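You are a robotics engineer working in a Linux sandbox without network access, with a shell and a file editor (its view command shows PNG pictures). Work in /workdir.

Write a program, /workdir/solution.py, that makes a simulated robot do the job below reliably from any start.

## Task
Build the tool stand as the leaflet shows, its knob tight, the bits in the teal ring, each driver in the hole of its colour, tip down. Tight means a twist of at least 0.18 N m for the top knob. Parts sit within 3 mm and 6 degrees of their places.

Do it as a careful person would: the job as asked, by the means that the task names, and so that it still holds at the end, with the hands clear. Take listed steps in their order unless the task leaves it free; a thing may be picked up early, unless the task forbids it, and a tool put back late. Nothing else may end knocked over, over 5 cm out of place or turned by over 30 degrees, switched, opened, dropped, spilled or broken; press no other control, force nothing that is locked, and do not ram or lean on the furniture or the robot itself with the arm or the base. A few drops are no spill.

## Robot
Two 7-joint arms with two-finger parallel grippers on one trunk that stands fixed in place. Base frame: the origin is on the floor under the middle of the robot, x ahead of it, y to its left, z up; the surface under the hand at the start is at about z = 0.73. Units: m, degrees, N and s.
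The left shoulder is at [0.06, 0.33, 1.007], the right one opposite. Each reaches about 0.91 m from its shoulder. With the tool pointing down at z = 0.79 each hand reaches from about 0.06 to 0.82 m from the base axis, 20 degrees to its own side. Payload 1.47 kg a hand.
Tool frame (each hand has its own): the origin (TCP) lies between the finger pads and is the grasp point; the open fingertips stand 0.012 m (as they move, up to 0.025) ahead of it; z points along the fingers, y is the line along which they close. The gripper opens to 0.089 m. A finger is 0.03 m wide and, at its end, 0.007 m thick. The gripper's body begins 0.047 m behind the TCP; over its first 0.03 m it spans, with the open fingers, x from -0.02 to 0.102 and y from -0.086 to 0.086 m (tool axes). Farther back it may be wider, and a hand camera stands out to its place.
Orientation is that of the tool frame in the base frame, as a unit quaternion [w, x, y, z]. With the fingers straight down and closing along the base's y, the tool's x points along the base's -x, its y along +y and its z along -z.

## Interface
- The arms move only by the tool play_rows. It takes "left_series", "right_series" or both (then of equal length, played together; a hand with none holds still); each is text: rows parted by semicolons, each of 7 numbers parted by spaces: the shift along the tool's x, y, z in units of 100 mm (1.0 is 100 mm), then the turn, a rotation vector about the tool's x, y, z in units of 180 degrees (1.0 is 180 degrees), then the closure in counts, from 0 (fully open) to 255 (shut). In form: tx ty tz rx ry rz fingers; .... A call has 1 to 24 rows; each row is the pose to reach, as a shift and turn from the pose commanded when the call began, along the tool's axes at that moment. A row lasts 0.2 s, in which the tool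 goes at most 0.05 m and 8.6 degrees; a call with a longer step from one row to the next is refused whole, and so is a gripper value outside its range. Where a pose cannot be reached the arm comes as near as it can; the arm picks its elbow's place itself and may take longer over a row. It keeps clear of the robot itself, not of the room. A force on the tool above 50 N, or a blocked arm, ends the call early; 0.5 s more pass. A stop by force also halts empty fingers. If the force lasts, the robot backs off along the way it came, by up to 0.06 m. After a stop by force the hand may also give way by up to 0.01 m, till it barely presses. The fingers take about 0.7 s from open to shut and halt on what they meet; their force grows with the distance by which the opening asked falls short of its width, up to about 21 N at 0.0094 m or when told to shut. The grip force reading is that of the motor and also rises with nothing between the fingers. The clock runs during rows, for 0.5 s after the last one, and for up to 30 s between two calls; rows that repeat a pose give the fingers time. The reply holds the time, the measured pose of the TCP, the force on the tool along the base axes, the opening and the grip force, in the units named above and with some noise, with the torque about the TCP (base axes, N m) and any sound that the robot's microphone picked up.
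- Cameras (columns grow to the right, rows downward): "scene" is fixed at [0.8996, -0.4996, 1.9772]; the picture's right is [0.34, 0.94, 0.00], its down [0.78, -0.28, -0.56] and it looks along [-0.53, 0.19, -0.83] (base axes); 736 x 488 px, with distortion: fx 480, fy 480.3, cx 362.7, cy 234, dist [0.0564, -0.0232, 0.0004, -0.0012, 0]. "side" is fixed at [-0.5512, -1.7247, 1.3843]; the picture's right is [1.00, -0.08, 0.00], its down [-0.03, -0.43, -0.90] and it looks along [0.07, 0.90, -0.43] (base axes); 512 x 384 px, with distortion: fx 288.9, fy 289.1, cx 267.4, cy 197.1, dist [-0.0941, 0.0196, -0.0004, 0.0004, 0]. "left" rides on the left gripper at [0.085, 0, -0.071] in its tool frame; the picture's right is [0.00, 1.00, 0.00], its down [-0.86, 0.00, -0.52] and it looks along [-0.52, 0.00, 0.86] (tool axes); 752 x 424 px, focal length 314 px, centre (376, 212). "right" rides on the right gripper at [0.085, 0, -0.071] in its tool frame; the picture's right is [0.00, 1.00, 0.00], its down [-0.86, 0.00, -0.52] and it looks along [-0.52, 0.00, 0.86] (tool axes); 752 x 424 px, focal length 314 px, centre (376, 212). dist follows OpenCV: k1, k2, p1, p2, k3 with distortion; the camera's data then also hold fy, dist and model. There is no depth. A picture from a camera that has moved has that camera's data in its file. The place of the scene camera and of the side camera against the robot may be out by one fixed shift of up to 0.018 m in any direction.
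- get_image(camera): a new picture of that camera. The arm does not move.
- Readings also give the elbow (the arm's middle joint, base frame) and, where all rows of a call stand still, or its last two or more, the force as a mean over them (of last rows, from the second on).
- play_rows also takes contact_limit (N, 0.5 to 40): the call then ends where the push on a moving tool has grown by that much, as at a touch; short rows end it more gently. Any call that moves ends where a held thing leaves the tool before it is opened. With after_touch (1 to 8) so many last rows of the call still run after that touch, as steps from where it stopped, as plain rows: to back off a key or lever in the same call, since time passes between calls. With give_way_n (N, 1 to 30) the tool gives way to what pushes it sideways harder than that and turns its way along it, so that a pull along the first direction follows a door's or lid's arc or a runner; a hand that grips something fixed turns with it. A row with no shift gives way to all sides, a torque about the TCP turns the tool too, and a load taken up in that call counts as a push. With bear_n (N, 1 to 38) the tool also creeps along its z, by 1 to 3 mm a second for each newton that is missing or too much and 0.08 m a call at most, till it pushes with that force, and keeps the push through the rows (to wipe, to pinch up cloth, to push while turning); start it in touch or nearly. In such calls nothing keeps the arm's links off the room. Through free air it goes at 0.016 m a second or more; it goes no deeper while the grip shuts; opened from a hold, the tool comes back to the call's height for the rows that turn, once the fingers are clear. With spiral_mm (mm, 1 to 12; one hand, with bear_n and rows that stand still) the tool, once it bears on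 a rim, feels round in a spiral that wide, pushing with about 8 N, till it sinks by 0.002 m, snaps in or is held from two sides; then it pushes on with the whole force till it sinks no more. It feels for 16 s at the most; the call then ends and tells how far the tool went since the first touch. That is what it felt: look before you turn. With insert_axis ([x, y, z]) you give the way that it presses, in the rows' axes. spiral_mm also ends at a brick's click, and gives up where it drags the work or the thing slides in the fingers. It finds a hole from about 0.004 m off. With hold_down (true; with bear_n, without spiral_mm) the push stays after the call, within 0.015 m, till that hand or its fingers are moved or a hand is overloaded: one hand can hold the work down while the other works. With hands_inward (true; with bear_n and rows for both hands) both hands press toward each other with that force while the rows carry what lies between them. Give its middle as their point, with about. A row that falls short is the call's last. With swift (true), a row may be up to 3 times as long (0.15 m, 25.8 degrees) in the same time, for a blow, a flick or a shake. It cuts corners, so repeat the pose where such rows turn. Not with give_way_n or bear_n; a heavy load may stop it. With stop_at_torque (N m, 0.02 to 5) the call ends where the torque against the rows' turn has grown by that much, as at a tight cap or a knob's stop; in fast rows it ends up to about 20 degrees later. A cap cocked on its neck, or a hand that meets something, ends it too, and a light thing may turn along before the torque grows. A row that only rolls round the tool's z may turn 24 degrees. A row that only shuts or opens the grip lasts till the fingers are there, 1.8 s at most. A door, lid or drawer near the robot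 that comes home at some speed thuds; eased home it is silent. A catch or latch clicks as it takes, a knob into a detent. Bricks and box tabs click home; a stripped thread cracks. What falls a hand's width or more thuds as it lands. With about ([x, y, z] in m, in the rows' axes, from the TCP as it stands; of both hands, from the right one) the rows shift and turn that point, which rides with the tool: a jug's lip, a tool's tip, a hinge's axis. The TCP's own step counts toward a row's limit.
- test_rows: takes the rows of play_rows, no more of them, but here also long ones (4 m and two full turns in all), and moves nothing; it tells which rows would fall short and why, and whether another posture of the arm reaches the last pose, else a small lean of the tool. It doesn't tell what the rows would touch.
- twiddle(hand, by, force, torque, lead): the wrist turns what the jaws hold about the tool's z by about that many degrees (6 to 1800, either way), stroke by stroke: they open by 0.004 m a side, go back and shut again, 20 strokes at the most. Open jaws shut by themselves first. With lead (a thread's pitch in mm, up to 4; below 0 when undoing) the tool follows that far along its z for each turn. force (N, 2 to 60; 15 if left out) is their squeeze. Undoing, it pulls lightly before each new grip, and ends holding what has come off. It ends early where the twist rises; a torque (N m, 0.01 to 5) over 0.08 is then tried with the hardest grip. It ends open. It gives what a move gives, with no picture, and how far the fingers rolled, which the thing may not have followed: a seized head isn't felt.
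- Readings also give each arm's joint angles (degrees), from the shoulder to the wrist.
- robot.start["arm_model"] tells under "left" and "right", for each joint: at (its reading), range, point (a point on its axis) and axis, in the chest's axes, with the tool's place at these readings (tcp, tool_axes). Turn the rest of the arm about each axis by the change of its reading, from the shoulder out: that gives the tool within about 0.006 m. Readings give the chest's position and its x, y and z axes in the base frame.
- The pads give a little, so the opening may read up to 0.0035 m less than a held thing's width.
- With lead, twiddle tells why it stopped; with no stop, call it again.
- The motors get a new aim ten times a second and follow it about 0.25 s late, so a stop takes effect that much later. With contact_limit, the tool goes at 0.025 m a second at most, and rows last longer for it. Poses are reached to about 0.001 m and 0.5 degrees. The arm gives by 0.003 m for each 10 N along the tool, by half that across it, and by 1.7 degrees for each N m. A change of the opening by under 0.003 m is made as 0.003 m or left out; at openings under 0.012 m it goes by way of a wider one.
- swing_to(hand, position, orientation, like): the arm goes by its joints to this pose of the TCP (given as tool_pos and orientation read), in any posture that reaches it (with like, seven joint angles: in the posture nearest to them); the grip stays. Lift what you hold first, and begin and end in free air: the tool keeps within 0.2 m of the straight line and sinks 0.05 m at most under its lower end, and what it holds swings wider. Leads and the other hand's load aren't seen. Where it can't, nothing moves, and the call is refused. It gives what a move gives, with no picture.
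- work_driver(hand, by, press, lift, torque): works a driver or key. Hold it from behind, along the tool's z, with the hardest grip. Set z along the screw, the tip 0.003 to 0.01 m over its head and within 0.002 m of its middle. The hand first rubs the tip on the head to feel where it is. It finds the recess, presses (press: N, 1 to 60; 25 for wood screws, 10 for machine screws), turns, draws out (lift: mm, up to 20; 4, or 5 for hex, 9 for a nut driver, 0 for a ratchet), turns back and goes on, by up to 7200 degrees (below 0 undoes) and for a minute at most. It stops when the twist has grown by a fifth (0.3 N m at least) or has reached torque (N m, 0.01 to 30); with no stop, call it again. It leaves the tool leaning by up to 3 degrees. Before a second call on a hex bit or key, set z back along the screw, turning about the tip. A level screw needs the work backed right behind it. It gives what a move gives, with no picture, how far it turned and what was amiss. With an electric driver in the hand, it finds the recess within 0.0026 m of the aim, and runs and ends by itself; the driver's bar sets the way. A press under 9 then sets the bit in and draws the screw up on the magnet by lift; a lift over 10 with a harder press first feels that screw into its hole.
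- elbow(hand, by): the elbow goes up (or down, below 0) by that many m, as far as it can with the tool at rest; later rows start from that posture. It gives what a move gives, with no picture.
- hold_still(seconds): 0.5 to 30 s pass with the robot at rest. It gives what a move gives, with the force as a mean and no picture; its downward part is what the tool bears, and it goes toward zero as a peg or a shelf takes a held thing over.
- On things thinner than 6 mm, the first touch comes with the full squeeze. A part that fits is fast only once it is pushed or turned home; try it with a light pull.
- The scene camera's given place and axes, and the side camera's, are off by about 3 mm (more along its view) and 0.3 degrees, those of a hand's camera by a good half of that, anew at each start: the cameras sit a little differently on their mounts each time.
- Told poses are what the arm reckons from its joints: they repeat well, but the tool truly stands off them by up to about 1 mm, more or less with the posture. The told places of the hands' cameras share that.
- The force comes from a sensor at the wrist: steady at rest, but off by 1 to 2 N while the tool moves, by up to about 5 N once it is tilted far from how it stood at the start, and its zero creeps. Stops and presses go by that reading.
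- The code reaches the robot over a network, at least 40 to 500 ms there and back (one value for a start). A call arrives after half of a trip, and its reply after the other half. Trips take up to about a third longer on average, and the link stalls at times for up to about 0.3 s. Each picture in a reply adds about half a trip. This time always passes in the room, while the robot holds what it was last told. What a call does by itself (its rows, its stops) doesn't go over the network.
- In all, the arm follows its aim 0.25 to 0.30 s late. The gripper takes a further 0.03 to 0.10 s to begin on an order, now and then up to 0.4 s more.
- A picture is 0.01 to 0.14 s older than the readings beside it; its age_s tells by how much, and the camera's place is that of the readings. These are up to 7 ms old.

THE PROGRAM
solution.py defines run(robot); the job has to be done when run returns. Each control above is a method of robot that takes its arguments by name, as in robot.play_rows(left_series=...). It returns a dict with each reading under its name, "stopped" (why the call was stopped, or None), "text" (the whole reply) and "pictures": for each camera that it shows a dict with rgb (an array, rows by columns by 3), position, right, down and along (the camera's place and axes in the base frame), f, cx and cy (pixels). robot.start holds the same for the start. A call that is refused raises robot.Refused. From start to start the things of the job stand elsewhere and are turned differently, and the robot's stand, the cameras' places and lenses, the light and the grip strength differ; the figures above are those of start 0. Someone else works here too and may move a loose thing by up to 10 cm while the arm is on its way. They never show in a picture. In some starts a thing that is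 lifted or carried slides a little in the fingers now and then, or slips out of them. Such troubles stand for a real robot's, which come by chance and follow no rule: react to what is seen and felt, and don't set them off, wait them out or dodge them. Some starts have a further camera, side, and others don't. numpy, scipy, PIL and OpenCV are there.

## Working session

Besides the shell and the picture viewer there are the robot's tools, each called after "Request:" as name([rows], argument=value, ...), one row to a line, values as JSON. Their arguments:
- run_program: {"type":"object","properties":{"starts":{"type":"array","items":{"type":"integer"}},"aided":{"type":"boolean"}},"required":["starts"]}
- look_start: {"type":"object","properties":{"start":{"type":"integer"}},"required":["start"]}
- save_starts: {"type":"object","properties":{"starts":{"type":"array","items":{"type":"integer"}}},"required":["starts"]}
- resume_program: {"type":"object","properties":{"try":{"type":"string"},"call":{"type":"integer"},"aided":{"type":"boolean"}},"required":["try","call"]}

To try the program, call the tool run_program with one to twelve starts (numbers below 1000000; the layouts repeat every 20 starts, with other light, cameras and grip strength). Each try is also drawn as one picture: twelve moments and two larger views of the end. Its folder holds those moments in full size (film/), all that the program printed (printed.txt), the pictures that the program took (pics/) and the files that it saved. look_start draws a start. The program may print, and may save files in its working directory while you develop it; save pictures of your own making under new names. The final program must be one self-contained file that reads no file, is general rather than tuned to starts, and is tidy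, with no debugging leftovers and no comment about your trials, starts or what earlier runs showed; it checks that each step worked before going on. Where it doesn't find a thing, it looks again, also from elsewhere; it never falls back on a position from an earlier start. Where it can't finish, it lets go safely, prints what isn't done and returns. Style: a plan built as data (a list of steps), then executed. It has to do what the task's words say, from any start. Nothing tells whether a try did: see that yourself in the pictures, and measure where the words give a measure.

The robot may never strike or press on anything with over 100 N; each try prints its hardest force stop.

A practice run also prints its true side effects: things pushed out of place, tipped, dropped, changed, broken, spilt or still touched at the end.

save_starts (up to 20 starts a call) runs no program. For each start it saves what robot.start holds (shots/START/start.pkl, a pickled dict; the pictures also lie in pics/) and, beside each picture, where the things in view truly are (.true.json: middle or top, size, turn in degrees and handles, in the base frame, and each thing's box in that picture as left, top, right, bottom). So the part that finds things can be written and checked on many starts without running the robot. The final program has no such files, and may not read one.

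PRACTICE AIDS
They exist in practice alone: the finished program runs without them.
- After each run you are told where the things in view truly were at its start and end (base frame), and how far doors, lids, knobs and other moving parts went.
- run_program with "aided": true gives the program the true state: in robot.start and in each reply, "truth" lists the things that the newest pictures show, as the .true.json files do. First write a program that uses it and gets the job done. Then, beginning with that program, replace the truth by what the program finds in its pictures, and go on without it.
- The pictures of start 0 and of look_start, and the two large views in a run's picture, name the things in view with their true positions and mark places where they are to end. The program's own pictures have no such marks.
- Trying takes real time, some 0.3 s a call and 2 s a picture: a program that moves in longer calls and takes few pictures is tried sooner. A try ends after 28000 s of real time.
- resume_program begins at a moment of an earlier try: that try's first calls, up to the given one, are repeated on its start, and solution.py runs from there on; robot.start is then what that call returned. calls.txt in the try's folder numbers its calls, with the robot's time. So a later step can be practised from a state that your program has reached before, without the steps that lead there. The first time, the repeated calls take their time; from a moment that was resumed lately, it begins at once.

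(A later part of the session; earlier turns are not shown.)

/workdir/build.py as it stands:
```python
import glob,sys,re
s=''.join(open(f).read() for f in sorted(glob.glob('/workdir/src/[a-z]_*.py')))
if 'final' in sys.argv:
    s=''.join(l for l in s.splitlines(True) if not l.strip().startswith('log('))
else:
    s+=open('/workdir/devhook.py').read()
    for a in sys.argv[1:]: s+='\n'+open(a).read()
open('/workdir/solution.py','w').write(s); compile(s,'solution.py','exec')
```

```bash
cd /workdir; cat src/g_skills.py
```

```text
# ---------------------------------------------------------------- choosing how to hold a part

@dataclass(frozen=True)
class Seat:
    """Where a part belongs: a place (mm) on a host, and how far above it the part begins to go in."""
    host: str
    place: tuple
    depth: float

    def pose(self, bench):
        return bench.parts[self.host].pose @ shift(*np.array(self.place) * MM)


def grasp(kind, about, grip):
    """The tool's pose on a part, in the part's frame."""
    on_axis = tool_at((0, 0, grip.height * MM), about, grip.tilt)
    return on_axis @ shift(-grip.offset * MM, 0, grip.depth * MM - fingertip(kind.width * MM))


def hold_of(kind, about, grip):
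    """The part's pose in the tool's frame; a round part is taken to be turned as suits the tool."""
    return inverse(grasp(kind, about if kind.keyed else 0, grip))


def gape(kind):
    """The opening with which the fingers come down on a part."""
    return (kind.width + (18 if kind.stout is None else 8)) * MM


def let_go_width(kind):
    return (kind.width + 8) * MM


def swept(kind, opening):
    return np.r_[hand_points(kind.width * MM), hand_points(opening)]


def ways_to_seat(bench, arm, kind, hold, seat, relief):
    """The costs and turns at which a part so held can go into its seat, the best first."""
    hand, ways = swept(kind, let_go_width(kind)), []
    for about in [0] if kind.keyed else range(0, 360, 10):
        tool = seat.pose(bench) @ turn(Z, about) @ inverse(hold)
        cost = arm.strain(tool) + arm.strain(raised(tool, seat.depth * MM + 0.02))
        if cost < np.inf and lean_of(tool @ DOWN) < 35:
            ways.append((cost + relief.crowding(carry(tool, hand)), about))
    return sorted(way for way in ways if way[0] < np.inf)


def choose_turn(bench, arm, kind, hold, seat, start, relief):
    """The best of the ways to seat a part that the arm can follow from this start, or None."""
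    points, tried = np.r_[swept(kind, let_go_width(kind)), carry(hold, kind.shape.points)], []
    for _, about in ways_to_seat(bench, arm, kind, hold, seat, relief):
        if len(tried) < 6 and all(abs(wrapped(about - other)) > 25 for other in tried):
            tried.append(about)
            tool = seat.pose(bench) @ turn(Z, about) @ inverse(hold)
            over = raised(tool, seat.depth * MM + 0.012)
            poses = [] if start is arm.pose else route(arm, arm.pose, start, arm.wound, relief, points[:0:-50])
            poses += route(arm, start, over, arm.winding(start, arm.wound) if start is arm.pose else arm.winding(start), relief, points)
            if arm.can_follow(poses + between(over, tool)):
                return about
    return None


def ways_to_receive(kind, hold):
    """The costs, turns and grips with which a second hand can take a part so held."""
    hand, ways = swept(kind, gape(kind)), []
    for grip, about in itertools.product(kind.grips, (0, 180)):
        room = min(distance_from_hand(opening, carry(hold @ grasp(kind, about, grip) @ shift(z=-back), hand))
                   for opening in (kind.width * MM, let_go_width(kind)) for back in (0, 0.02))
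        if room > 2 * MM:
            ways.append((grip.cost + 4 * MM / room, about, grip))
    return ways


def choose_pick(bench, part, seat):
    """The arm, turn and grip with which a part is best picked up on its way to its seat, or None."""
    kind, relief, hand = part.kind, bench.relief(part), swept(part.kind, gape(part.kind))
    options, onward = [], {}
    for grip in [*kind.grips, *kind.odd_grips]:
        detour = None
        for about in range(0, 360, 10):
            tool = part.pose @ grasp(kind, about, grip)
            if lean_of(tool @ DOWN) > 48 or abs(tool[2, 1]) > 0.35:
                continue
            room = relief.crowding(carry(tool, hand)) + grip.cost + 10 * abs(tool[2, 1]) + lean_of(tool @ DOWN) / 30
            for arm in bench.arms:
                cost = room + arm.strain(tool) + arm.strain(raised(tool, 0.06)) + 0.5 * bench.resting(arm)
                if cost < np.inf:
                    hold, key = hold_of(kind, about, grip), (arm, grip, about * kind.keyed)
                    if key not in onward:
                        onward[key] = ways_to_seat(bench, arm, kind, hold, seat, relief)
                    detour = detour or (22 if kind.stout and ways_to_receive(kind, hold) else 32)
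                    options += [(cost + seating, True, arm, about, grip) for seating, _ in onward[key][:1]]
                    options.append((cost + detour, False, arm, about, grip))
    tried = []
    for cost, direct, arm, about, grip in sorted(options, key=lambda option: option[0]):
        if len(tried) > 30 or any((direct, arm, grip.tilt) == other[:3] and abs(wrapped(about - other[3])) < 25 for other in tried):
            continue
        tried.append((direct, arm, grip.tilt, about))
        bench.make_way(arm)
        tool = part.pose @ grasp(kind, about, grip)
        log("option", round(cost, 1), direct, arm.side, about, grip)
        if arm.can_follow(route(arm, arm.pose, tool, arm.wound, relief, hand)) and not (
                direct and choose_turn(bench, arm, kind, hold_of(kind, about, grip), seat, tool, relief) is None):
            return arm, about, grip
    return None


# ---------------------------------------------------------------- handling parts

MEETING_PLACE = (0.37, 0.0, 0.96)


def still_holds(arm):
    return arm.opening > 0.5 * arm.load.kind.width * MM


def close_on(arm, part, about, grip):
    """Shuts the fingers; tells whether they hold the part, and if so notes how."""
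    kind = part.kind
    arm.grip(0)
    log("gripped", arm.opening, arm.force)
    if not max(0.55 * kind.width, kind.width - 4.5) < arm.opening / MM < kind.width + 2:
        arm.grip(gape(kind))
        return False
    arm.hold = hold_of(kind, about, grip)
    gripped = np.array([0, 0, grip.height * MM])
    arm.hold[:3, 3] += (carry(inverse(arm.pose) @ part.pose, gripped) - carry(arm.hold, gripped)) * (1, 0, 1)
    part.state, arm.load = "held", part
    return True


def lose(part, text):
    part.state = "lost"
    part.misses.append(part.middle)
    return Mishap(text)


def pick(bench, part, arm, about, grip):
    kind, on_part = part.kind, grasp(part.kind, about, grip)
    tips = carry(part.pose @ on_part, hand_points(gape(kind)))[:, 2].min()
    clear = min(carry(part.pose, kind.shape.points)[:, 2].max() - tips, 0.025)
    bench.travel(arm, raised(part.pose @ on_part, clear + (0.012 if part.state == "racked" else 0.03)), gape(kind), [part])
    picture = bench.look(arm)
    if part.state == "racked":
        bench.track_rack(picture)
    elif part.state == "fallen":
        found = best_rod([Outlines(picture, kind, bench.bodies(part))], [part.pose[:3, 2]], level_round(part.middle, 2.5 * MM))
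        log("pregrasp", round(found.support, 2), (found.pose - part.pose)[:3, 3] / MM)
        if found.support > 0.3:
            part.pose[:3, 3] = found.pose[:3, 3]
    elif not bench.track([part], [picture], RESTING[:5] + (2 if kind.keyed else 0.01,), 0.55):
        raise lose(part, f"the {part.name} is not where it was")
    if kind.keyed:
        turned = best_turn(kind.shape, part.pose, [picture], bench.bodies(part))
        if abs(wrapped(yaw_of(turned) - yaw_of(part.pose))) > 10:
            part.pose = turned
            raise Mishap(f"the {part.name} is turned another way than it seemed")
    target = part.pose @ on_part
    back = unit(Z - target[:3, 1] * target[2, 1])
    grazing = bench.relief(part).shortfall(carry(target, hand_points(gape(kind))), 0) > -1.5 * MM
    poses = between(arm.pose, shift(*(clear + 5 * MM) * back) @ target, stride=4 * MM)
    poses += between(poses[-1], shift(*4 * MM * back) @ target, stride=4 * MM)
    poses += between(poses[-1], raised(target, -1.2 * MM * grazing), stride=(1 if grazing else 4) * MM)
    if arm.follow(poses, contact_limit=5) and np.linalg.norm(arm.pose[:3, 3] - target[:3, 3]) > 2.5 * MM:
        raise lose(part, f"the fingers met something on their way to the {part.name}")
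    racked = part.state == "racked"
    if not close_on(arm, part, about, grip):
        raise lose(part, f"the fingers missed the {part.name}")
    part.misses.clear()
    if lean_of(part.pose) > 30:
        draw_out(bench, arm, part)
    arm.move(raised(arm.pose, 0.056 if racked and kind is DRIVER else 0.02), stride=0.01)
    check_hold(arm, bench.look(arm))


def draw_out(bench, arm, part):
    """Draws a part that was picked up lying from under whatever is above it."""
    relief, start = bench.relief(), raised(arm.pose, 4 * MM)
    load, hand = carry(start @ arm.hold, part.shape.points), carry(start, hand_points(arm.opening))
    for distance, direction in itertools.product(np.arange(0, 0.1, 0.005), range(0, 360, 20)):
        way = np.r_[polar(distance, direction), 0]
        if relief.shortfall(load + way, 0) < 0 and all(relief.shortfall(hand + share * way, 0) < 0 for share in (0.3, 0.6, 1)):
            log("draw out", distance, direction)
            if distance:
                arm.move(start, shift(*way) @ start, stride=4 * MM, contact_limit=5)
            return


def check_hold(arm, picture):
    """Makes sure that the part is still held, and sees how far it has slid; a bit hardly shows between the pads."""
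    part = arm.load
    if not still_holds(arm):
        raise Mishap(f"the {part.name} slipped out of the fingers")
    if part.kind is not BIT:
        doubt = (2, 1, 2, 2, 2, 2) if part.kind.keyed else (2, 0.2, 2, 0.3, 3, 0.01)
        found = fit_about(picture.tool @ shift(z=0.015), [Body(part.shape, picture.tool @ arm.hold)], [picture], doubt)
        if found.support > 0.5:
            arm.hold = inverse(picture.tool) @ found.pose @ picture.tool @ arm.hold


def choose_meeting(bench, giver):
    """The pose in the air at which the other hand can best take over the part, with its turn and grip; or None."""
    kind, taker, options = giver.load.kind, bench.other(giver), []
    for cost, about, grip in ways_to_receive(kind, giver.hold):
        given, taken = inverse(giver.hold), grasp(kind, about, grip)
        down = given[:3, 2] + taken[:3, 2]
        for heading, lean in itertools.product(range(0, 360, 15), (-15, 0, 15)):
            pose = shift(*MEETING_PLACE) @ turn(Z, heading) @ turn(Y, np.degrees(np.arctan2(down[0], -down[2])) + lean)
            pose = pose @ shift(z=-grip.height * MM)
            crossed = sum(arm.sense * (pose @ tool)[1, 2] + 1 for arm, tool in ((giver, given), (taker, taken)))
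            strain = giver.strain(pose @ given) + taker.strain(pose @ taken) + taker.strain(pose @ taken @ shift(z=-0.1))
            options.append((cost + strain + 6 * crossed + abs(lean) / 15, pose, about, grip))
    bench.make_way(giver)
    for cost, pose, about, grip in sorted(options, key=lambda option: option[0])[:20]:
        target = pose @ grasp(kind, about, grip)
        log("meeting", round(cost, 1), pose[:3, 2], about, grip)
        if cost < np.inf and giver.can_follow(bench.way_to(giver, pose @ inverse(giver.hold))) and \
                taker.can_follow(bench.way_to(taker, target @ shift(z=-0.1)) + between(target @ shift(z=-0.1), target)):
            return pose, about, grip
    return None


def hand_over(bench, giver, pose, about, grip):
    """The other hand takes the part by its top, so that it can be put in upright."""
    part, taker = giver.load, bench.other(giver)
    on_part = grasp(part.kind, about, grip)
    bench.travel(giver, pose @ inverse(giver.hold))
    check_hold(giver, bench.look(giver))
    part.pose = giver.pose @ giver.hold
    bench.fly(taker, part.pose @ on_part @ shift(z=-0.1), gape(part.kind))
    pictures = []
    for side in (-0.03, 0.03):
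        taker.move(part.pose @ on_part @ shift(y=side, z=-0.05))
        pictures.append(bench.look(taker))
    outlines = [Outlines(picture, part.kind, [Body(finger_shape(giver.opening), giver.pose)]) for picture in pictures]
    steps = np.arange(-3, 3.1, 0.4) * MM
    found = best_rod(outlines, [part.pose[:3, 2]], part.middle + np.stack(np.meshgrid(steps, steps, steps), -1).reshape(-1, 3))
    log("offered", round(found.support, 2), (found.pose - part.pose)[:3, 3] @ part.pose[:3, :3] / MM)
    if found.support > 0.15:
        part.pose[:3, 3] = found.pose[:3, 3]
    target = part.pose @ on_part
    taker.move(target @ shift(z=-0.03))
    met = taker.move(target, stride=3 * MM, contact_limit=6) and np.linalg.norm(taker.pose[:3, 3] - target[:3, 3]) > 3 * MM
    if met or not close_on(taker, part, about, grip):
        taker.move(taker.pose @ shift(z=-0.1))
        raise Mishap(f"the {part.name} could not be handed over")
    giver.load = None
    giver.grip(let_go_width(part.kind))
    giver.move(giver.pose @ shift(z=-0.015), stride=5 * MM)
    giver.move(giver.pose @ shift(z=-0.08))
    check_hold(taker, bench.look(taker))


def let_go(arm, state):
    part = arm.load
    part.pose, part.state, arm.load = arm.pose @ arm.hold, state, None
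    arm.grip(let_go_width(part.kind))
    arm.move(raised(arm.pose, 0.045), stride=0.01)


def put_down(bench, arm):
    """Sets the held part on the open mat: standing if it can, else lying; a keyed part turned as on the post."""
    part, relief = arm.load, bench.relief()
    tilt = np.degrees(np.arctan2(-arm.hold[0, 2], -arm.hold[2, 2])) * -1
    if part.kind is DRIVER or abs(tilt) > 40:
        tilt = np.clip(tilt - np.copysign(90, tilt), -50, 50)
    rim = max(part.kind.radius, part.kind.height / 2) * MM + 0.025
    places = grid(bench.post, *((low + rim, high - rim) for low, high in MAT), 0.02)
    worth = np.minimum(relief.room(places), rim + 0.07) - 0.1 * np.linalg.norm(places - arm.shoulder + 0.3 * X * -1, axis=1)
    points, options = arm.outline(let_go_width(part.kind)), []
    for place, heading in itertools.product(places[np.argsort(-worth)[:6]], range(0, 360, 15)):
        tool = tool_at((0, 0, 0), heading, tilt)
        middle = carry(tool @ arm.hold, (0, 0, part.kind.height / 2 * MM))
        tool[:3, 3] = place - (*middle[:2], carry(tool, points)[:, 2].min() - 0.5 * MM)
        askew = abs(wrapped(yaw_of(tool @ arm.hold) - yaw_of(bench.base.pose))) * part.kind.keyed
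        options.append((arm.strain(tool) + relief.crowding(carry(tool, points)) + askew / 15, tool))
    bench.make_way(arm)
    for cost, tool in sorted(options, key=lambda option: option[0])[:12]:
        if cost < np.inf and arm.can_follow(bench.way_to(arm, tool)):
            bench.fly(arm, raised(tool, 0.015))
            arm.move(raised(tool, -3 * MM), stride=2 * MM, contact_limit=4)
            return let_go(arm, "lost")
    raise Mishap(f"there is no room to put the {part.name} down")


def take(bench, part, seat):
    """Gets the part into a hand that can seat it; returns that arm and the turn at which it does."""
    for _ in range(6):
        arm = next((arm for arm in bench.arms if arm.load is part), None)
        if arm is None:
            if part.pose is None or part.state == "lost":
                find_again(bench, part)
            choice = choose_pick(bench, part, seat)
            if choice is None:
                raise lose(part, f"there is no room to grip the {part.name}")
            arm = choice[0]
            if seat.host == "base":
                bench.measure_stand(arm)
            pick(bench, part, *choice)
        about = choose_turn(bench, arm, part.kind, arm.hold, seat, arm.pose, bench.relief())
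        if about is not None:
            return arm, about
        meeting = choose_meeting(bench, arm)
        if meeting is None:
            put_down(bench, arm)
        else:
            hand_over(bench, arm, *meeting)
    raise Mishap(f"no grip on the {part.name} suits its seat")


def bring(bench, part, seat):
    """Carries the part to just above its seat and looks at both; returns the arm and the tool's pose once it is in."""
    arm, about = take(bench, part, seat)
    bench.travel(arm, raised(seat.pose(bench) @ turn(Z, about) @ inverse(arm.hold), seat.depth * MM + 0.012))
    picture = bench.look(arm)
    check_hold(arm, picture)
    if part.kind not in (WELL_DISC, COLOUR_DISC, BIT_RING):
        bench.track_stand([picture])
    if part.kind.stout:
        bench.track([bench.parts[seat.host]], [picture], (0.5, 0.5, 0.3, 0.05, 0.05, 1))
    return arm, seat.pose(bench) @ turn(Z, about) @ inverse(arm.hold)


def gap_over(arm, seated):
    return (arm.pose[2, 3] - seated[2, 3]) / MM


def lower(arm, seated, depth):
    """Lowers the held part until it bears; returns how far (mm) it stays above its seat."""
    poses = between(arm.pose, raised(seated, (depth + 3) * MM), stride=3 * MM)
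    poses += between(poses[-1], raised(seated, 3 * MM), stride=(1.5 if depth < 20 else 3) * MM)
    poses += between(poses[-1], raised(seated, -4 * MM), stride=1 * MM)
    stop = arm.follow(poses, contact_limit=5)
    log("lower", bool(stop), (arm.pose[:3, 3] - seated[:3, 3]) / MM, arm.force, arm.torque)
    return gap_over(arm, seated)


def lower_on(arm, seated):
    """A bump on the way stops a part that is free to go on, so it is lowered again as long as it sinks."""
    gap, before = gap_over(arm, seated), np.inf
    while 1.5 < gap < before - 0.7 and still_holds(arm):
        arm.move(raised(arm.pose, -(gap + 4) * MM), stride=(1 if gap < 10 else 2) * MM, contact_limit=6)
        gap, before = gap_over(arm, seated), gap
        log("lower on", (arm.pose[:3, 3] - seated[:3, 3]) / MM, arm.force, arm.torque)
    return gap


def feel_in(arm, seated, width):
    """Feels round for the opening with the held part and lowers it; returns how far (mm) it stays above its seat."""
    arm.follow([arm.pose] * 2, bear_n=8, spiral_mm=width, insert_axis=(-arm.pose[2, :3]).tolist())
    log("spiral", (arm.pose[:3, 3] - seated[:3, 3]) / MM, arm.force, arm.torque)
    return lower_on(arm, seated)


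def check_placed(bench, arm, part, seat):
    part.pose = seat.pose(bench)
    picture = bench.look(arm)
    bench.track_stand([picture])
    bench.track([part], [picture], (1, 1, 2, 0.1, 0.1, 2) if part.kind.keyed else (1, 1, 2, 2, 2, 0.01))
    if not part.kind.keyed:
        part.pose = seat.pose(bench)


def insert(bench, part, seat):
    arm, seated = bring(bench, part, seat)
    lower(arm, seated, seat.depth)
    gap = lower_on(arm, seated)
    if gap > 2.5 and still_holds(arm):
        gap = feel_in(arm, seated, 2 if part.kind is DRIVER else 3.5)
    if gap > 2.5 or not still_holds(arm):
        arm.move(raised(arm.pose, max(seat.depth - gap + 8, 5) * MM), stride=5 * MM)
        raise Mishap(f"the {part.name} did not go home")
    let_go(arm, "placed")
    check_placed(bench, arm, part, seat)
```

```bash
cd /workdir; cat src/h_plan.py; cat v/inject.py v/x.py
```

```text
# ---------------------------------------------------------------- the steps

def survey(bench, step):
    if bench.base.pose is None or bench.rack.pose is None:
        find_fixtures(bench)
    find_loose(bench, [bench.parts[name] for name in LOOSE_PARTS])


def fit_part(bench, step):
    insert(bench, bench.parts[step.part], step.seat)


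def screw_on(bench, step):
    part = bench.parts[step.part]
    arm, seated = bring(bench, part, step.seat)
    lower(arm, seated, step.seat.depth)
    for _ in range(5):
        reply = arm.read(bench.robot.twiddle(hand=arm.side, by=1800, force=15, torque=KNOB_TORQUE, lead=1.0))
        log("TW", (arm.pose[:3, 3] - seated[:3, 3]) / MM, arm.torque)
        if "torque asked" in (reply["stopped"] or ""):
            break
    let_go(arm, "placed")
    check_placed(bench, arm, part, step.seat)


def read_hole_colours(bench, step):
    disc = bench.parts["colour disc"]
    rings = [carry(disc.pose, np.c_[polar(8.1, np.arange(0, 360, 15)) + hole, np.full(24, 6)] * MM) for hole in DRIVER_HOLES]
    place = disc.pose[:3, 3]
    bench.hole_colours = bench.read_colours([lambda picture, ring=ring: ring for ring in rings],
                                            bench.views_of(place, 0.12, bench.nearest_arms(place)))


def read_driver_colours(bench, step):
    drivers = [part for part in bench.parts.values() if part.kind is DRIVER]

    def handle(driver, picture):
        axis = carry(driver.pose, np.outer(np.arange(62, 108, 2), Z) * MM)
        return axis + 4.6 * MM * unit((picture.eye - axis) * (1, 1, 0))

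    def pictures():
        place = np.mean([driver.pose[:3, 3] for driver in drivers], 0) + 0.08 * Z
        for picture in bench.views_of(place - 0.05 * X, 0.12, bench.nearest_arms(place), (15, 50, 100)):
            bench.track_rack(picture)
            yield picture

    names = bench.read_colours([lambda picture, driver=driver: handle(driver, picture) for driver in drivers], pictures())
    for driver, name in zip(drivers, names):
        driver.colour = name


def note_bench(bench, step):
    record_bench(bench, step.part)


def fit_driver(bench, step):
    colour = bench.hole_colours[step.part]
    insert(bench, next(part for part in bench.parts.values() if part.colour == colour), step.seat)


# ---------------------------------------------------------------- the plan

KNOB_TORQUE = 0.26
TRIES = 8


@dataclass(frozen=True)
class Step:
    text: str
    action: callable
    part: object = None
    seat: Seat = None


def on_post(height):
    return Seat("base", (0, 0, BASE_TOP + height), STUD_TOP - BASE_TOP - height)


PLAN = [
    Step("find the parts", survey),
    Step("put the well disc on the post", fit_part, "well disc", on_post(0)),
    Step("put the spacer tube on the post", fit_part, "spacer tube", on_post(28)),
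    Step("put the colour disc on the post", fit_part, "colour disc", on_post(58)),
    Step("read the colours of the holes", read_hole_colours),
    Step("put the teal ring on the post", fit_part, "teal ring", on_post(80)),
    Step("screw the knob tight", screw_on, "knob", Seat("teal ring", (0, 0, 22), 8)),
    Step("note how the bench looks before the bits", note_bench, BIT),
    *[Step(f"put bit {6 - k} in the teal ring", fit_part, f"bit {6 - k}", Seat("teal ring", (*BIT_HOLES[hole], BIT_SEAT), 6))
      for k, hole in enumerate((1, 0, 2, 5, 3, 4))],
    Step("read the colours of the drivers", read_driver_colours),
    Step("note how the bench looks before the drivers", note_bench, DRIVER),
    *[Step(f"put the matching driver in hole {hole + 1}", fit_driver, hole, Seat("colour disc", (*DRIVER_HOLES[hole], DRIVER_SEAT), 60))
      for hole in (1, 2, 0, 3, 7, 4, 6, 5)],
]


def recover(bench):
    """Notes what has left a hand, and takes empty hands up from the work."""
    for arm in bench.arms:
        if arm.load is not None and not still_holds(arm):
            part, arm.load = arm.load, None
            part.pose, part.state = arm.pose @ arm.hold, "lost"
        if arm.load is None and not bench.resting(arm):
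            arm.move(raised(arm.pose, 0.04), stride=0.01)


def attempt(bench, step):
    log("==", step.text)
    log(dump(bench))
    for _ in range(TRIES):
        try:
            step.action(bench, step)
            return True
        except Mishap as mishap:
            print(f"{step.text}: {mishap}")
            recover(bench)
    return False


def run(robot):
    bench = Bench(robot)
    for step in PLAN:
        if not attempt(bench, step):
            print("not done:", step.text)
            break
    for arm in bench.arms:
        bench.rest(arm)
# fault injection: each listed part is let fall once on its first carry
_rng=np.random.default_rng(globals().get('SEED',1)); _done=set(); _fly=Bench.fly
def _fly2(s, arm, end, opening=None, near=()):
    p=arm.load
    if p is None or p.name in _done or not any(p.name.startswith(w) for w in DROPS) or _rng.uniform()>globals().get('RATE',1):
        if p is not None: _done.add(p.name)
        return _fly(s, arm, end, opening, near)
    _done.add(p.name)
    poses=s.way_to(arm,end); k=min(21,int(len(poses)*_rng.uniform(*globals().get('SPAN',(0.1,0.8)))))
    rows=arm.rows(poses[:k+2]); key=list(rows)[0]; c=int(255*(1-(p.kind.width+14)/88.8))
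    rr=[r if i<k else r.rsplit(' ',1)[0]+f' {c}' for i,r in enumerate(rows[key].split(';'))]
    arm.read(s.robot.play_rows(**{key:';'.join(rr)})); arm.grip(0)
    log("DROP",p.name,((poses[k]@arm.hold)[:3,3]-s.post)/MM)
    raise Mishap("dropped on purpose")
Bench.fly=_fly2
_att=attempt
def attempt(bench, step):
    if not _att(bench, step):
        _print("FAILED", step.text)
        for a in bench.arms:
            if a.load: a.load=None; a.grip(0.05)
        for q in bench.in_state("lost","held"): q.state="gone"
    return True
DROPS=['bit','driver']; SEED=3; TRIES=4; RATE=0.65; SPAN=(0.05,0.95)
```

```bash
cd /workdir; cat v/f2.py v/s1.py dev.py fl.sh lg.sh v/t_views.py; cat mont.py; du -sh runs; df -h /workdir | tail -1
```

```text
import sys,re,time,os; sys.path.insert(0,'/workdir'); sys.path.insert(0,'/workdir/v')
from s1 import *
def cases(runs):
    for run in runs:
        f=glob.glob(f'runs/{run:03d}_start*/log.txt')[0]
        for l in open(f):
            m=re.match(r'CLOSER (\w+ \d) (\[.*?\]) (\[.*?\]) (\[.*?\])',l)
            if m and eval(m[2]): yield run,m[1],eval(m[2]),np.array(eval(m[3])),np.array(eval(m[4]))
OLD=[(15,'bit',[132,135,138],np.array([.488,.081,.852]),np.array([0.05,0,1.])),(15,'bit',[132,135,138],np.array([.490,.090,.841]),np.array([0.16,.97,.18])),(15,'bit',[273,276,280],np.array([.498,.059,.817]),np.array([-.97,-.19,.14]))]
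if __name__=='__main__':
    ims=[]
    C=list(cases(map(int,sys.argv[1].split(','))))+OLD*('old' in sys.argv)
    if len(sys.argv)>2 and ':' in sys.argv[2]: C=eval('C[%s]'%sys.argv[2])
    for run,name,ns,mid,ax in C:
        P=[rp(run,n) for n in ns]; B=world(P[0][1],name); kind=BIT if name[0]=='b' else DRIVER
        T=[t for p,d in P for t in d['truth'] if ('spare' if kind is BIT else 'driver') in t['name']]
        t=min(T,key=lambda t:np.linalg.norm(t['centre']-mid)) if T else None
        print(run,name,ns,(mid/MM).round(),ax,'TRUE',t and (t['centre'],t['tilt']))
        t0=time.time(); f=fit_rod(kind,mid,unit(ax),[Outlines(p,kind,B) for p,d in P],Relief(B,None,1).under,[])
        c=carry(f.pose,(0,0,kind.height/2*MM)); print('  =>',t and ((c-t['centre'])/MM).round(1),round(lean_of(f.pose)),round(f.support,2),round(time.time()-t0,1),'s')
        for p,d in (P*3)[:3]:
            u=p.project(c).astype(int); r=50 if kind is BIT else 150
            ims.append(draw(p,[(kind.shape,f.pose)],k=130/r,box=(max(u[0]-r,0),max(u[1]-r,0),max(u[0]+r,9),max(u[1]+r,9))))
    mont(ims,6,'v/a.png')
import sys; sys.path.insert(0,'/workdir')
exec(open('dev.py').read())
def world(d,skip=None):
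    B=[]
    for n,(p,s) in d['world'].items():
        k={'base':BASE,'rack':RACK,**LOOSE_PARTS}.get(n) or (BIT if n[0]=='b' else DRIVER)
        if p is not None and n!=skip and s in ("fixed","loose","racked","placed"): B.append(Part(k.shape,p,n,k,s))
    return B
if __name__=='__main__':
    ims=[]
    for n in map(int,sys.argv[3:]):
        pic,d=rp(int(sys.argv[1]),n); B=world(d); part=new_part('bit',BIT); c=np.array(eval(sys.argv[2]))
        S=Streaks(pic,B,part,c); u=pic.project(c).astype(int); box=(max(u[0]-110,0),max(u[1]-90,0),u[0]+110,u[1]+90)
        ims.append(draw(pic,[],k=2,box=box))
        im=np.dstack([S.strength*255,S.strength*255,np.where(S.faces>0,S.strength*255,90)]).astype(np.uint8)[box[1]:box[3],box[0]:box[2]]
        ims.append(cv2.resize(im,None,fx=2,fy=2)[::-1,::-1])
    mont(ims,4,'v/a.png')
import glob, cv2, numpy as np, pickle
from mont import mont
exec(''.join(open(f).read() for f in sorted(glob.glob('src/[a-z]_*.py'))))
def load(f): return pickle.load(open(f,'rb'))['pic']
def draw(pic,items,k=3,pad=15,gain=1.5,box=None):
    im=(255*(np.clip(pic.rgb[...,::-1],0,255)/255)**(1/gain)).astype(np.uint8)
    U=[pic.trace(pic.edges_of(s,p),p)[0] for s,p in items]; U=np.concatenate(U) if U else np.zeros((0,2))
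    if box is None:
        lo=np.maximum(U.min(0)-pad,0).astype(int); hi=(U.max(0)+pad).astype(int)
    else: lo,hi=np.array(box[:2]),np.array(box[2:])
    im=cv2.resize(im[lo[1]:hi[1],lo[0]:hi[0]],None,fx=k,fy=k,interpolation=cv2.INTER_CUBIC)
    for u in U: cv2.circle(im,tuple((((u-lo+0.5)*k-0.5)*16).astype(int).tolist()),14,(0,0,255),-1,cv2.LINE_AA,4)
    return im[::-1,::-1].copy()
np.set_printoptions(suppress=True, precision=2, linewidth=200)
SC=np.array([1e3]*3+[57.3]*3)
def log(*a): print(*a)
def rp(run,n,start='*'):
    d=pickle.load(open(glob.glob(f'runs/{run:03d}_start{start}/p{n:03d}.pkl')[0],'rb'))
    pic=Picture(dict(d['pic'],rgb=cv2.imdecode(d['pic']['rgb'],1)),d['mount'],d['opening'])
    b=d['world']['base'][0]
    pic.balance((0.5,0) if b is None else b[:3,3])
    return pic,d
def full(pic,items=(),k=1,gain=1.3): return draw(pic,items,k=k,gain=gain,box=(0,0,752,424))
#!/bin/bash
# finder log
awk '/ pic /{ if (match($0,/TRUE \[.*/)) t=substr($0,RSTART); if (match($0,/TRUE-held.*mine [0-9]*/)) print "     " substr($1,1,6), substr($0,RSTART,RLENGTH); next } /^CHANGES/{print substr($0,1,16), t; t=""; next} /^(==|DROP|suspect|found|PRINT|option|meeting|gripped|draw|lower|spiral|push|pregrasp|offered|real)/{print}' runs/$1/log.txt | sed 's/np.float64//g; s/Grip(//; s/, cost=.*//; s/PRINT put[^:]*:/!!/; s/TRUE-held(tool)/held/; s/^\(lower[^]]*\]\).*/\1/; s/^\(gripped [0-9.]*\).*/\1/; s/  */ /g' | awk -v a="$2" -v b="$3" '$0~a{p=1} p{print} p&&b!=""&&$0~b{exit}' | cut -c1-${W:-170}
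#!/bin/bash
# lg.sh RUN START from to : compact log
awk -v a="$2" -v b="$3" '$0~a{p=1} p{print} p&&b!=""&&$0~b{exit}' runs/$1/log.txt | sed 's/np.float64//g; s/ F\[/ F[/; s/stopped in //; s/(right hand)//; s/(left hand)//' | cut -c1-${W:-150}
import sys,time; sys.path.insert(0,'/workdir')
exec(open('dev.py').read())
class R:
    start=pickle.load(open('shots/1/start.pkl','rb'))
def mk(f):
    b=Bench(R); d=pickle.load(open(f,'rb'))
    for n,v in d['more'].items(): vars(b.parts[n]).update(v)
    return b
if __name__=='__main__':
    b=mk('runs/012_start1/s100.pkl'); b.visit=lambda v:{}
    for k in (BIT,DRIVER):
        t=time.time(); record_bench(b,k); print(time.time()-t)
        for a,p in b.record.views: print(a.side,((p[:3,3]-b.post)/MM).round(),((carry(p,CAMERA_MOUNT[:3,3])-b.post)/MM).round(),round(heading_of(p)),round(lean_of(p@DOWN)),round(a.strain(p),1))
import sys, cv2, numpy as np
def mont(ims, cols, out, scale=1.0):
    ims=[cv2.resize(i,None,fx=scale,fy=scale,interpolation=cv2.INTER_CUBIC if scale>1 else cv2.INTER_AREA) if scale!=1 else i for i in ims]
    h=max(i.shape[0] for i in ims); w=max(i.shape[1] for i in ims)
    rows=(len(ims)+cols-1)//cols
    M=np.zeros((rows*h,cols*w,3),np.uint8)
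    for k,i in enumerate(ims):
        M[k//cols*h:k//cols*h+i.shape[0],k%cols*w:k%cols*w+i.shape[1]]=i
    cv2.imwrite(out,M)
if __name__=='__main__':
    out=sys.argv[1]; cols=int(sys.argv[2]); sc=float(sys.argv[3])
    mont([cv2.imread(f) for f in sys.argv[4:]],cols,out,sc)
1.1G	runs
/dev/vda        252G  2.5G   79G   4% /
```

```bash
cd /workdir; grep -n -E "DROP|PRINT|FAILED" runs/015_start1/log.txt runs/016_start5/log.txt runs/017_start6/log.txt | cut -c1-170
```

```text
runs/015_start1/log.txt:14:DROP bit 6 [  4.95  -5.72 153.51]
runs/015_start1/log.txt:15:PRINT put bit 6 in the teal ring: dropped on purpose
runs/015_start1/log.txt:114:PRINT put bit 6 in the teal ring: the bit 6 could not be handed over
runs/015_start1/log.txt:132:PRINT put bit 6 in the teal ring: the bit 6 could not be handed over
runs/015_start1/log.txt:150:DROP bit 5 [ 23.37 -16.85 142.7 ]
runs/015_start1/log.txt:151:PRINT put bit 5 in the teal ring: dropped on purpose
runs/015_start1/log.txt:225:PRINT put bit 5 in the teal ring: there is no room to grip the bit 5
runs/015_start1/log.txt:282:PRINT put bit 5 in the teal ring: there is no room to grip the bit 5
runs/015_start1/log.txt:297:DROP bit 4 [-29.44 -91.42  83.04]
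runs/015_start1/log.txt:298:PRINT put bit 4 in the teal ring: dropped on purpose
runs/015_start1/log.txt:343:PRINT put bit 4 in the teal ring: the fingers missed the bit 4
runs/016_start5/log.txt:150:PRINT put the teal ring on the post: the teal ring did not go home
runs/016_start5/log.txt:163:PRINT put the teal ring on the post: the teal ring did not go home
runs/016_start5/log.txt:176:PRINT put the teal ring on the post: the teal ring did not go home
runs/016_start5/log.txt:188:PRINT screw the knob tight: the fingers missed the knob
runs/016_start5/log.txt:256:DROP bit 6 [ -82.93 -182.15   39.52]
runs/016_start5/log.txt:257:PRINT put bit 6 in the teal ring: dropped on purpose
runs/016_start5/log.txt:360:PRINT put bit 6 in the teal ring: there is no room to grip the bit 6
runs/016_start5/log.txt:450:DROP bit 4 [-130.78 -253.59   55.36]
runs/016_start5/log.txt:451:PRINT put bit 4 in the teal ring: dropped on purpose
runs/016_start5/log.txt:484:PRINT put bit 4 in the teal ring: there is no room to grip the bit 4
runs/016_start5/log.txt:583:PRINT put bit 4 in the teal ring: there is no room to grip the bit 4
runs/016_start5/log.txt:621:DROP bit 2 [ -48.89 -250.52   39.92]
runs/016_start5/log.txt:622:PRINT put bit 2 in the teal ring: dropped on purpose
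runs/016_start5/log.txt:657:PRINT put bit 2 in the teal ring: there is no room to grip the bit 2
runs/016_start5/log.txt:704:PRINT put bit 2 in the teal ring: the fingers missed the bit 2
runs/016_start5/log.txt:719:DROP bit 1 [ -88.48 -269.39   39.94]
runs/016_start5/log.txt:720:PRINT put bit 1 in the teal ring: dropped on purpose
runs/016_start5/log.txt:824:DROP driver 6 [  72.37 -193.76  134.34]
runs/016_start5/log.txt:825:PRINT put the matching driver in hole 2: dropped on purpose
runs/016_start5/log.txt:852:PRINT put the matching driver in hole 2: the driver 6 is nowhere to be seen
runs/017_start6/log.txt:209:DROP bit 6 [ -29.62 -110.5    65.77]
runs/017_start6/log.txt:210:PRINT put bit 6 in the teal ring: dropped on purpose
runs/017_start6/log.txt:313:DROP bit 4 [ -38.   -158.06   42.54]
runs/017_start6/log.txt:314:PRINT put bit 4 in the teal ring: dropped on purpose
runs/017_start6/log.txt:379:PRINT put bit 4 in the teal ring: the bit 4 did not go home
runs/017_start6/log.txt:397:PRINT put bit 4 in the teal ring: the bit 4 did not go home
runs/017_start6/log.txt:411:PRINT put bit 4 in the teal ring: the bit 4 did not go home
runs/017_start6/log.txt:420:PRINT put bit 3 in the teal ring: the fingers met something on their way to the bit 3
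runs/017_start6/log.txt:472:PRINT put bit 3 in the teal ring: the bit 3 slipped out of the fingers
runs/017_start6/log.txt:526:DROP bit 3 [  2.91   0.73 153.37]
runs/017_start6/log.txt:527:PRINT put bit 3 in the teal ring: dropped on purpose
runs/017_start6/log.txt:604:DROP bit 2 [-31.84 -39.59 119.46]
runs/017_start6/log.txt:605:PRINT put bit 2 in the teal ring: dropped on purpose
runs/017_start6/log.txt:645:PRINT put bit 2 in the teal ring: there is no room to grip the bit 2
runs/017_start6/log.txt:691:PRINT put bit 2 in the teal ring: there is no room to grip the bit 2
runs/017_start6/log.txt:733:PRINT put bit 2 in the teal ring: there is no room to grip the bit 2
runs/017_start6/log.txt:749:DROP bit 1 [ -29.36 -159.85   69.69]
runs/017_start6/log.txt:750:PRINT put bit 1 in the teal ring: dropped on purpose
runs/017_start6/log.txt:791:PRINT put bit 1 in the teal ring: there is no room to grip the bit 1
runs/017_start6/log.txt:844:PRINT put bit 1 in the teal ring: the fingers met something on their way to the bit 1
runs/017_start6/log.txt:981:DROP driver 6 [  58.37 -107.62  134.34]
runs/017_start6/log.txt:982:PRINT put the matching driver in hole 2: dropped on purpose
runs/017_start6/log.txt:1024:PRINT put the matching driver in hole 2: the fingers met something on their way to the driver 6
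runs/017_start6/log.txt:1071:PRINT put the matching driver in hole 2: the fingers met something on their way to the driver 6
runs/017_start6/log.txt:1111:PRINT put the matching driver in hole 2: there is no room to grip the driver 6
runs/017_start6/log.txt:1127:DROP driver 3 [  5.23  15.12 150.37]
runs/017_start6/log.txt:1128:PRINT put the matching driver in hole 3: dropped on purpose
runs/017_start6/log.txt:1193:PRINT put the matching driver in hole 3: the driver 3 could not be handed over
runs/017_start6/log.txt:1210:PRINT put the matching driver in hole 3: the driver 3 could not be handed over
runs/017_start6/log.txt:1226:PRINT put the matching driver in hole 3: the driver 3 could not be handed over
runs/017_start6/log.txt:1271:DROP driver 8 [ -8.45 -12.56 150.36]
runs/017_start6/log.txt:1272:PRINT put the matching driver in hole 4: dropped on purpose
runs/017_start6/log.txt:1358:PRINT put the matching driver in hole 4: the driver 8 did not go home
runs/017_start6/log.txt:1373:PRINT put the matching driver in hole 4: the driver 8 did not go home
runs/017_start6/log.txt:1426:DROP driver 7 [  73.98 -187.57   60.29]
runs/017_start6/log.txt:1427:PRINT put the matching driver in hole 5: dropped on purpose
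runs/017_start6/log.txt:1491:PRINT put the matching driver in hole 5: the driver 7 did not go home
runs/017_start6/log.txt:1507:PRINT put the matching driver in hole 5: the driver 7 did not go home
runs/017_start6/log.txt:1523:PRINT put the matching driver in hole 5: the driver 7 did not go home
runs/017_start6/log.txt:1564:DROP driver 2 [   8.16 -152.68   73.72]
runs/017_start6/log.txt:1565:PRINT put the matching driver in hole 6: dropped on purpose
```

```bash
cd /workdir; cp -r src v/src_ctx5_a; echo "DROPS=[]; TRIES=3" > v/x.py; python3 build.py v/inject.py v/x.py
```

```text
(no output)
```

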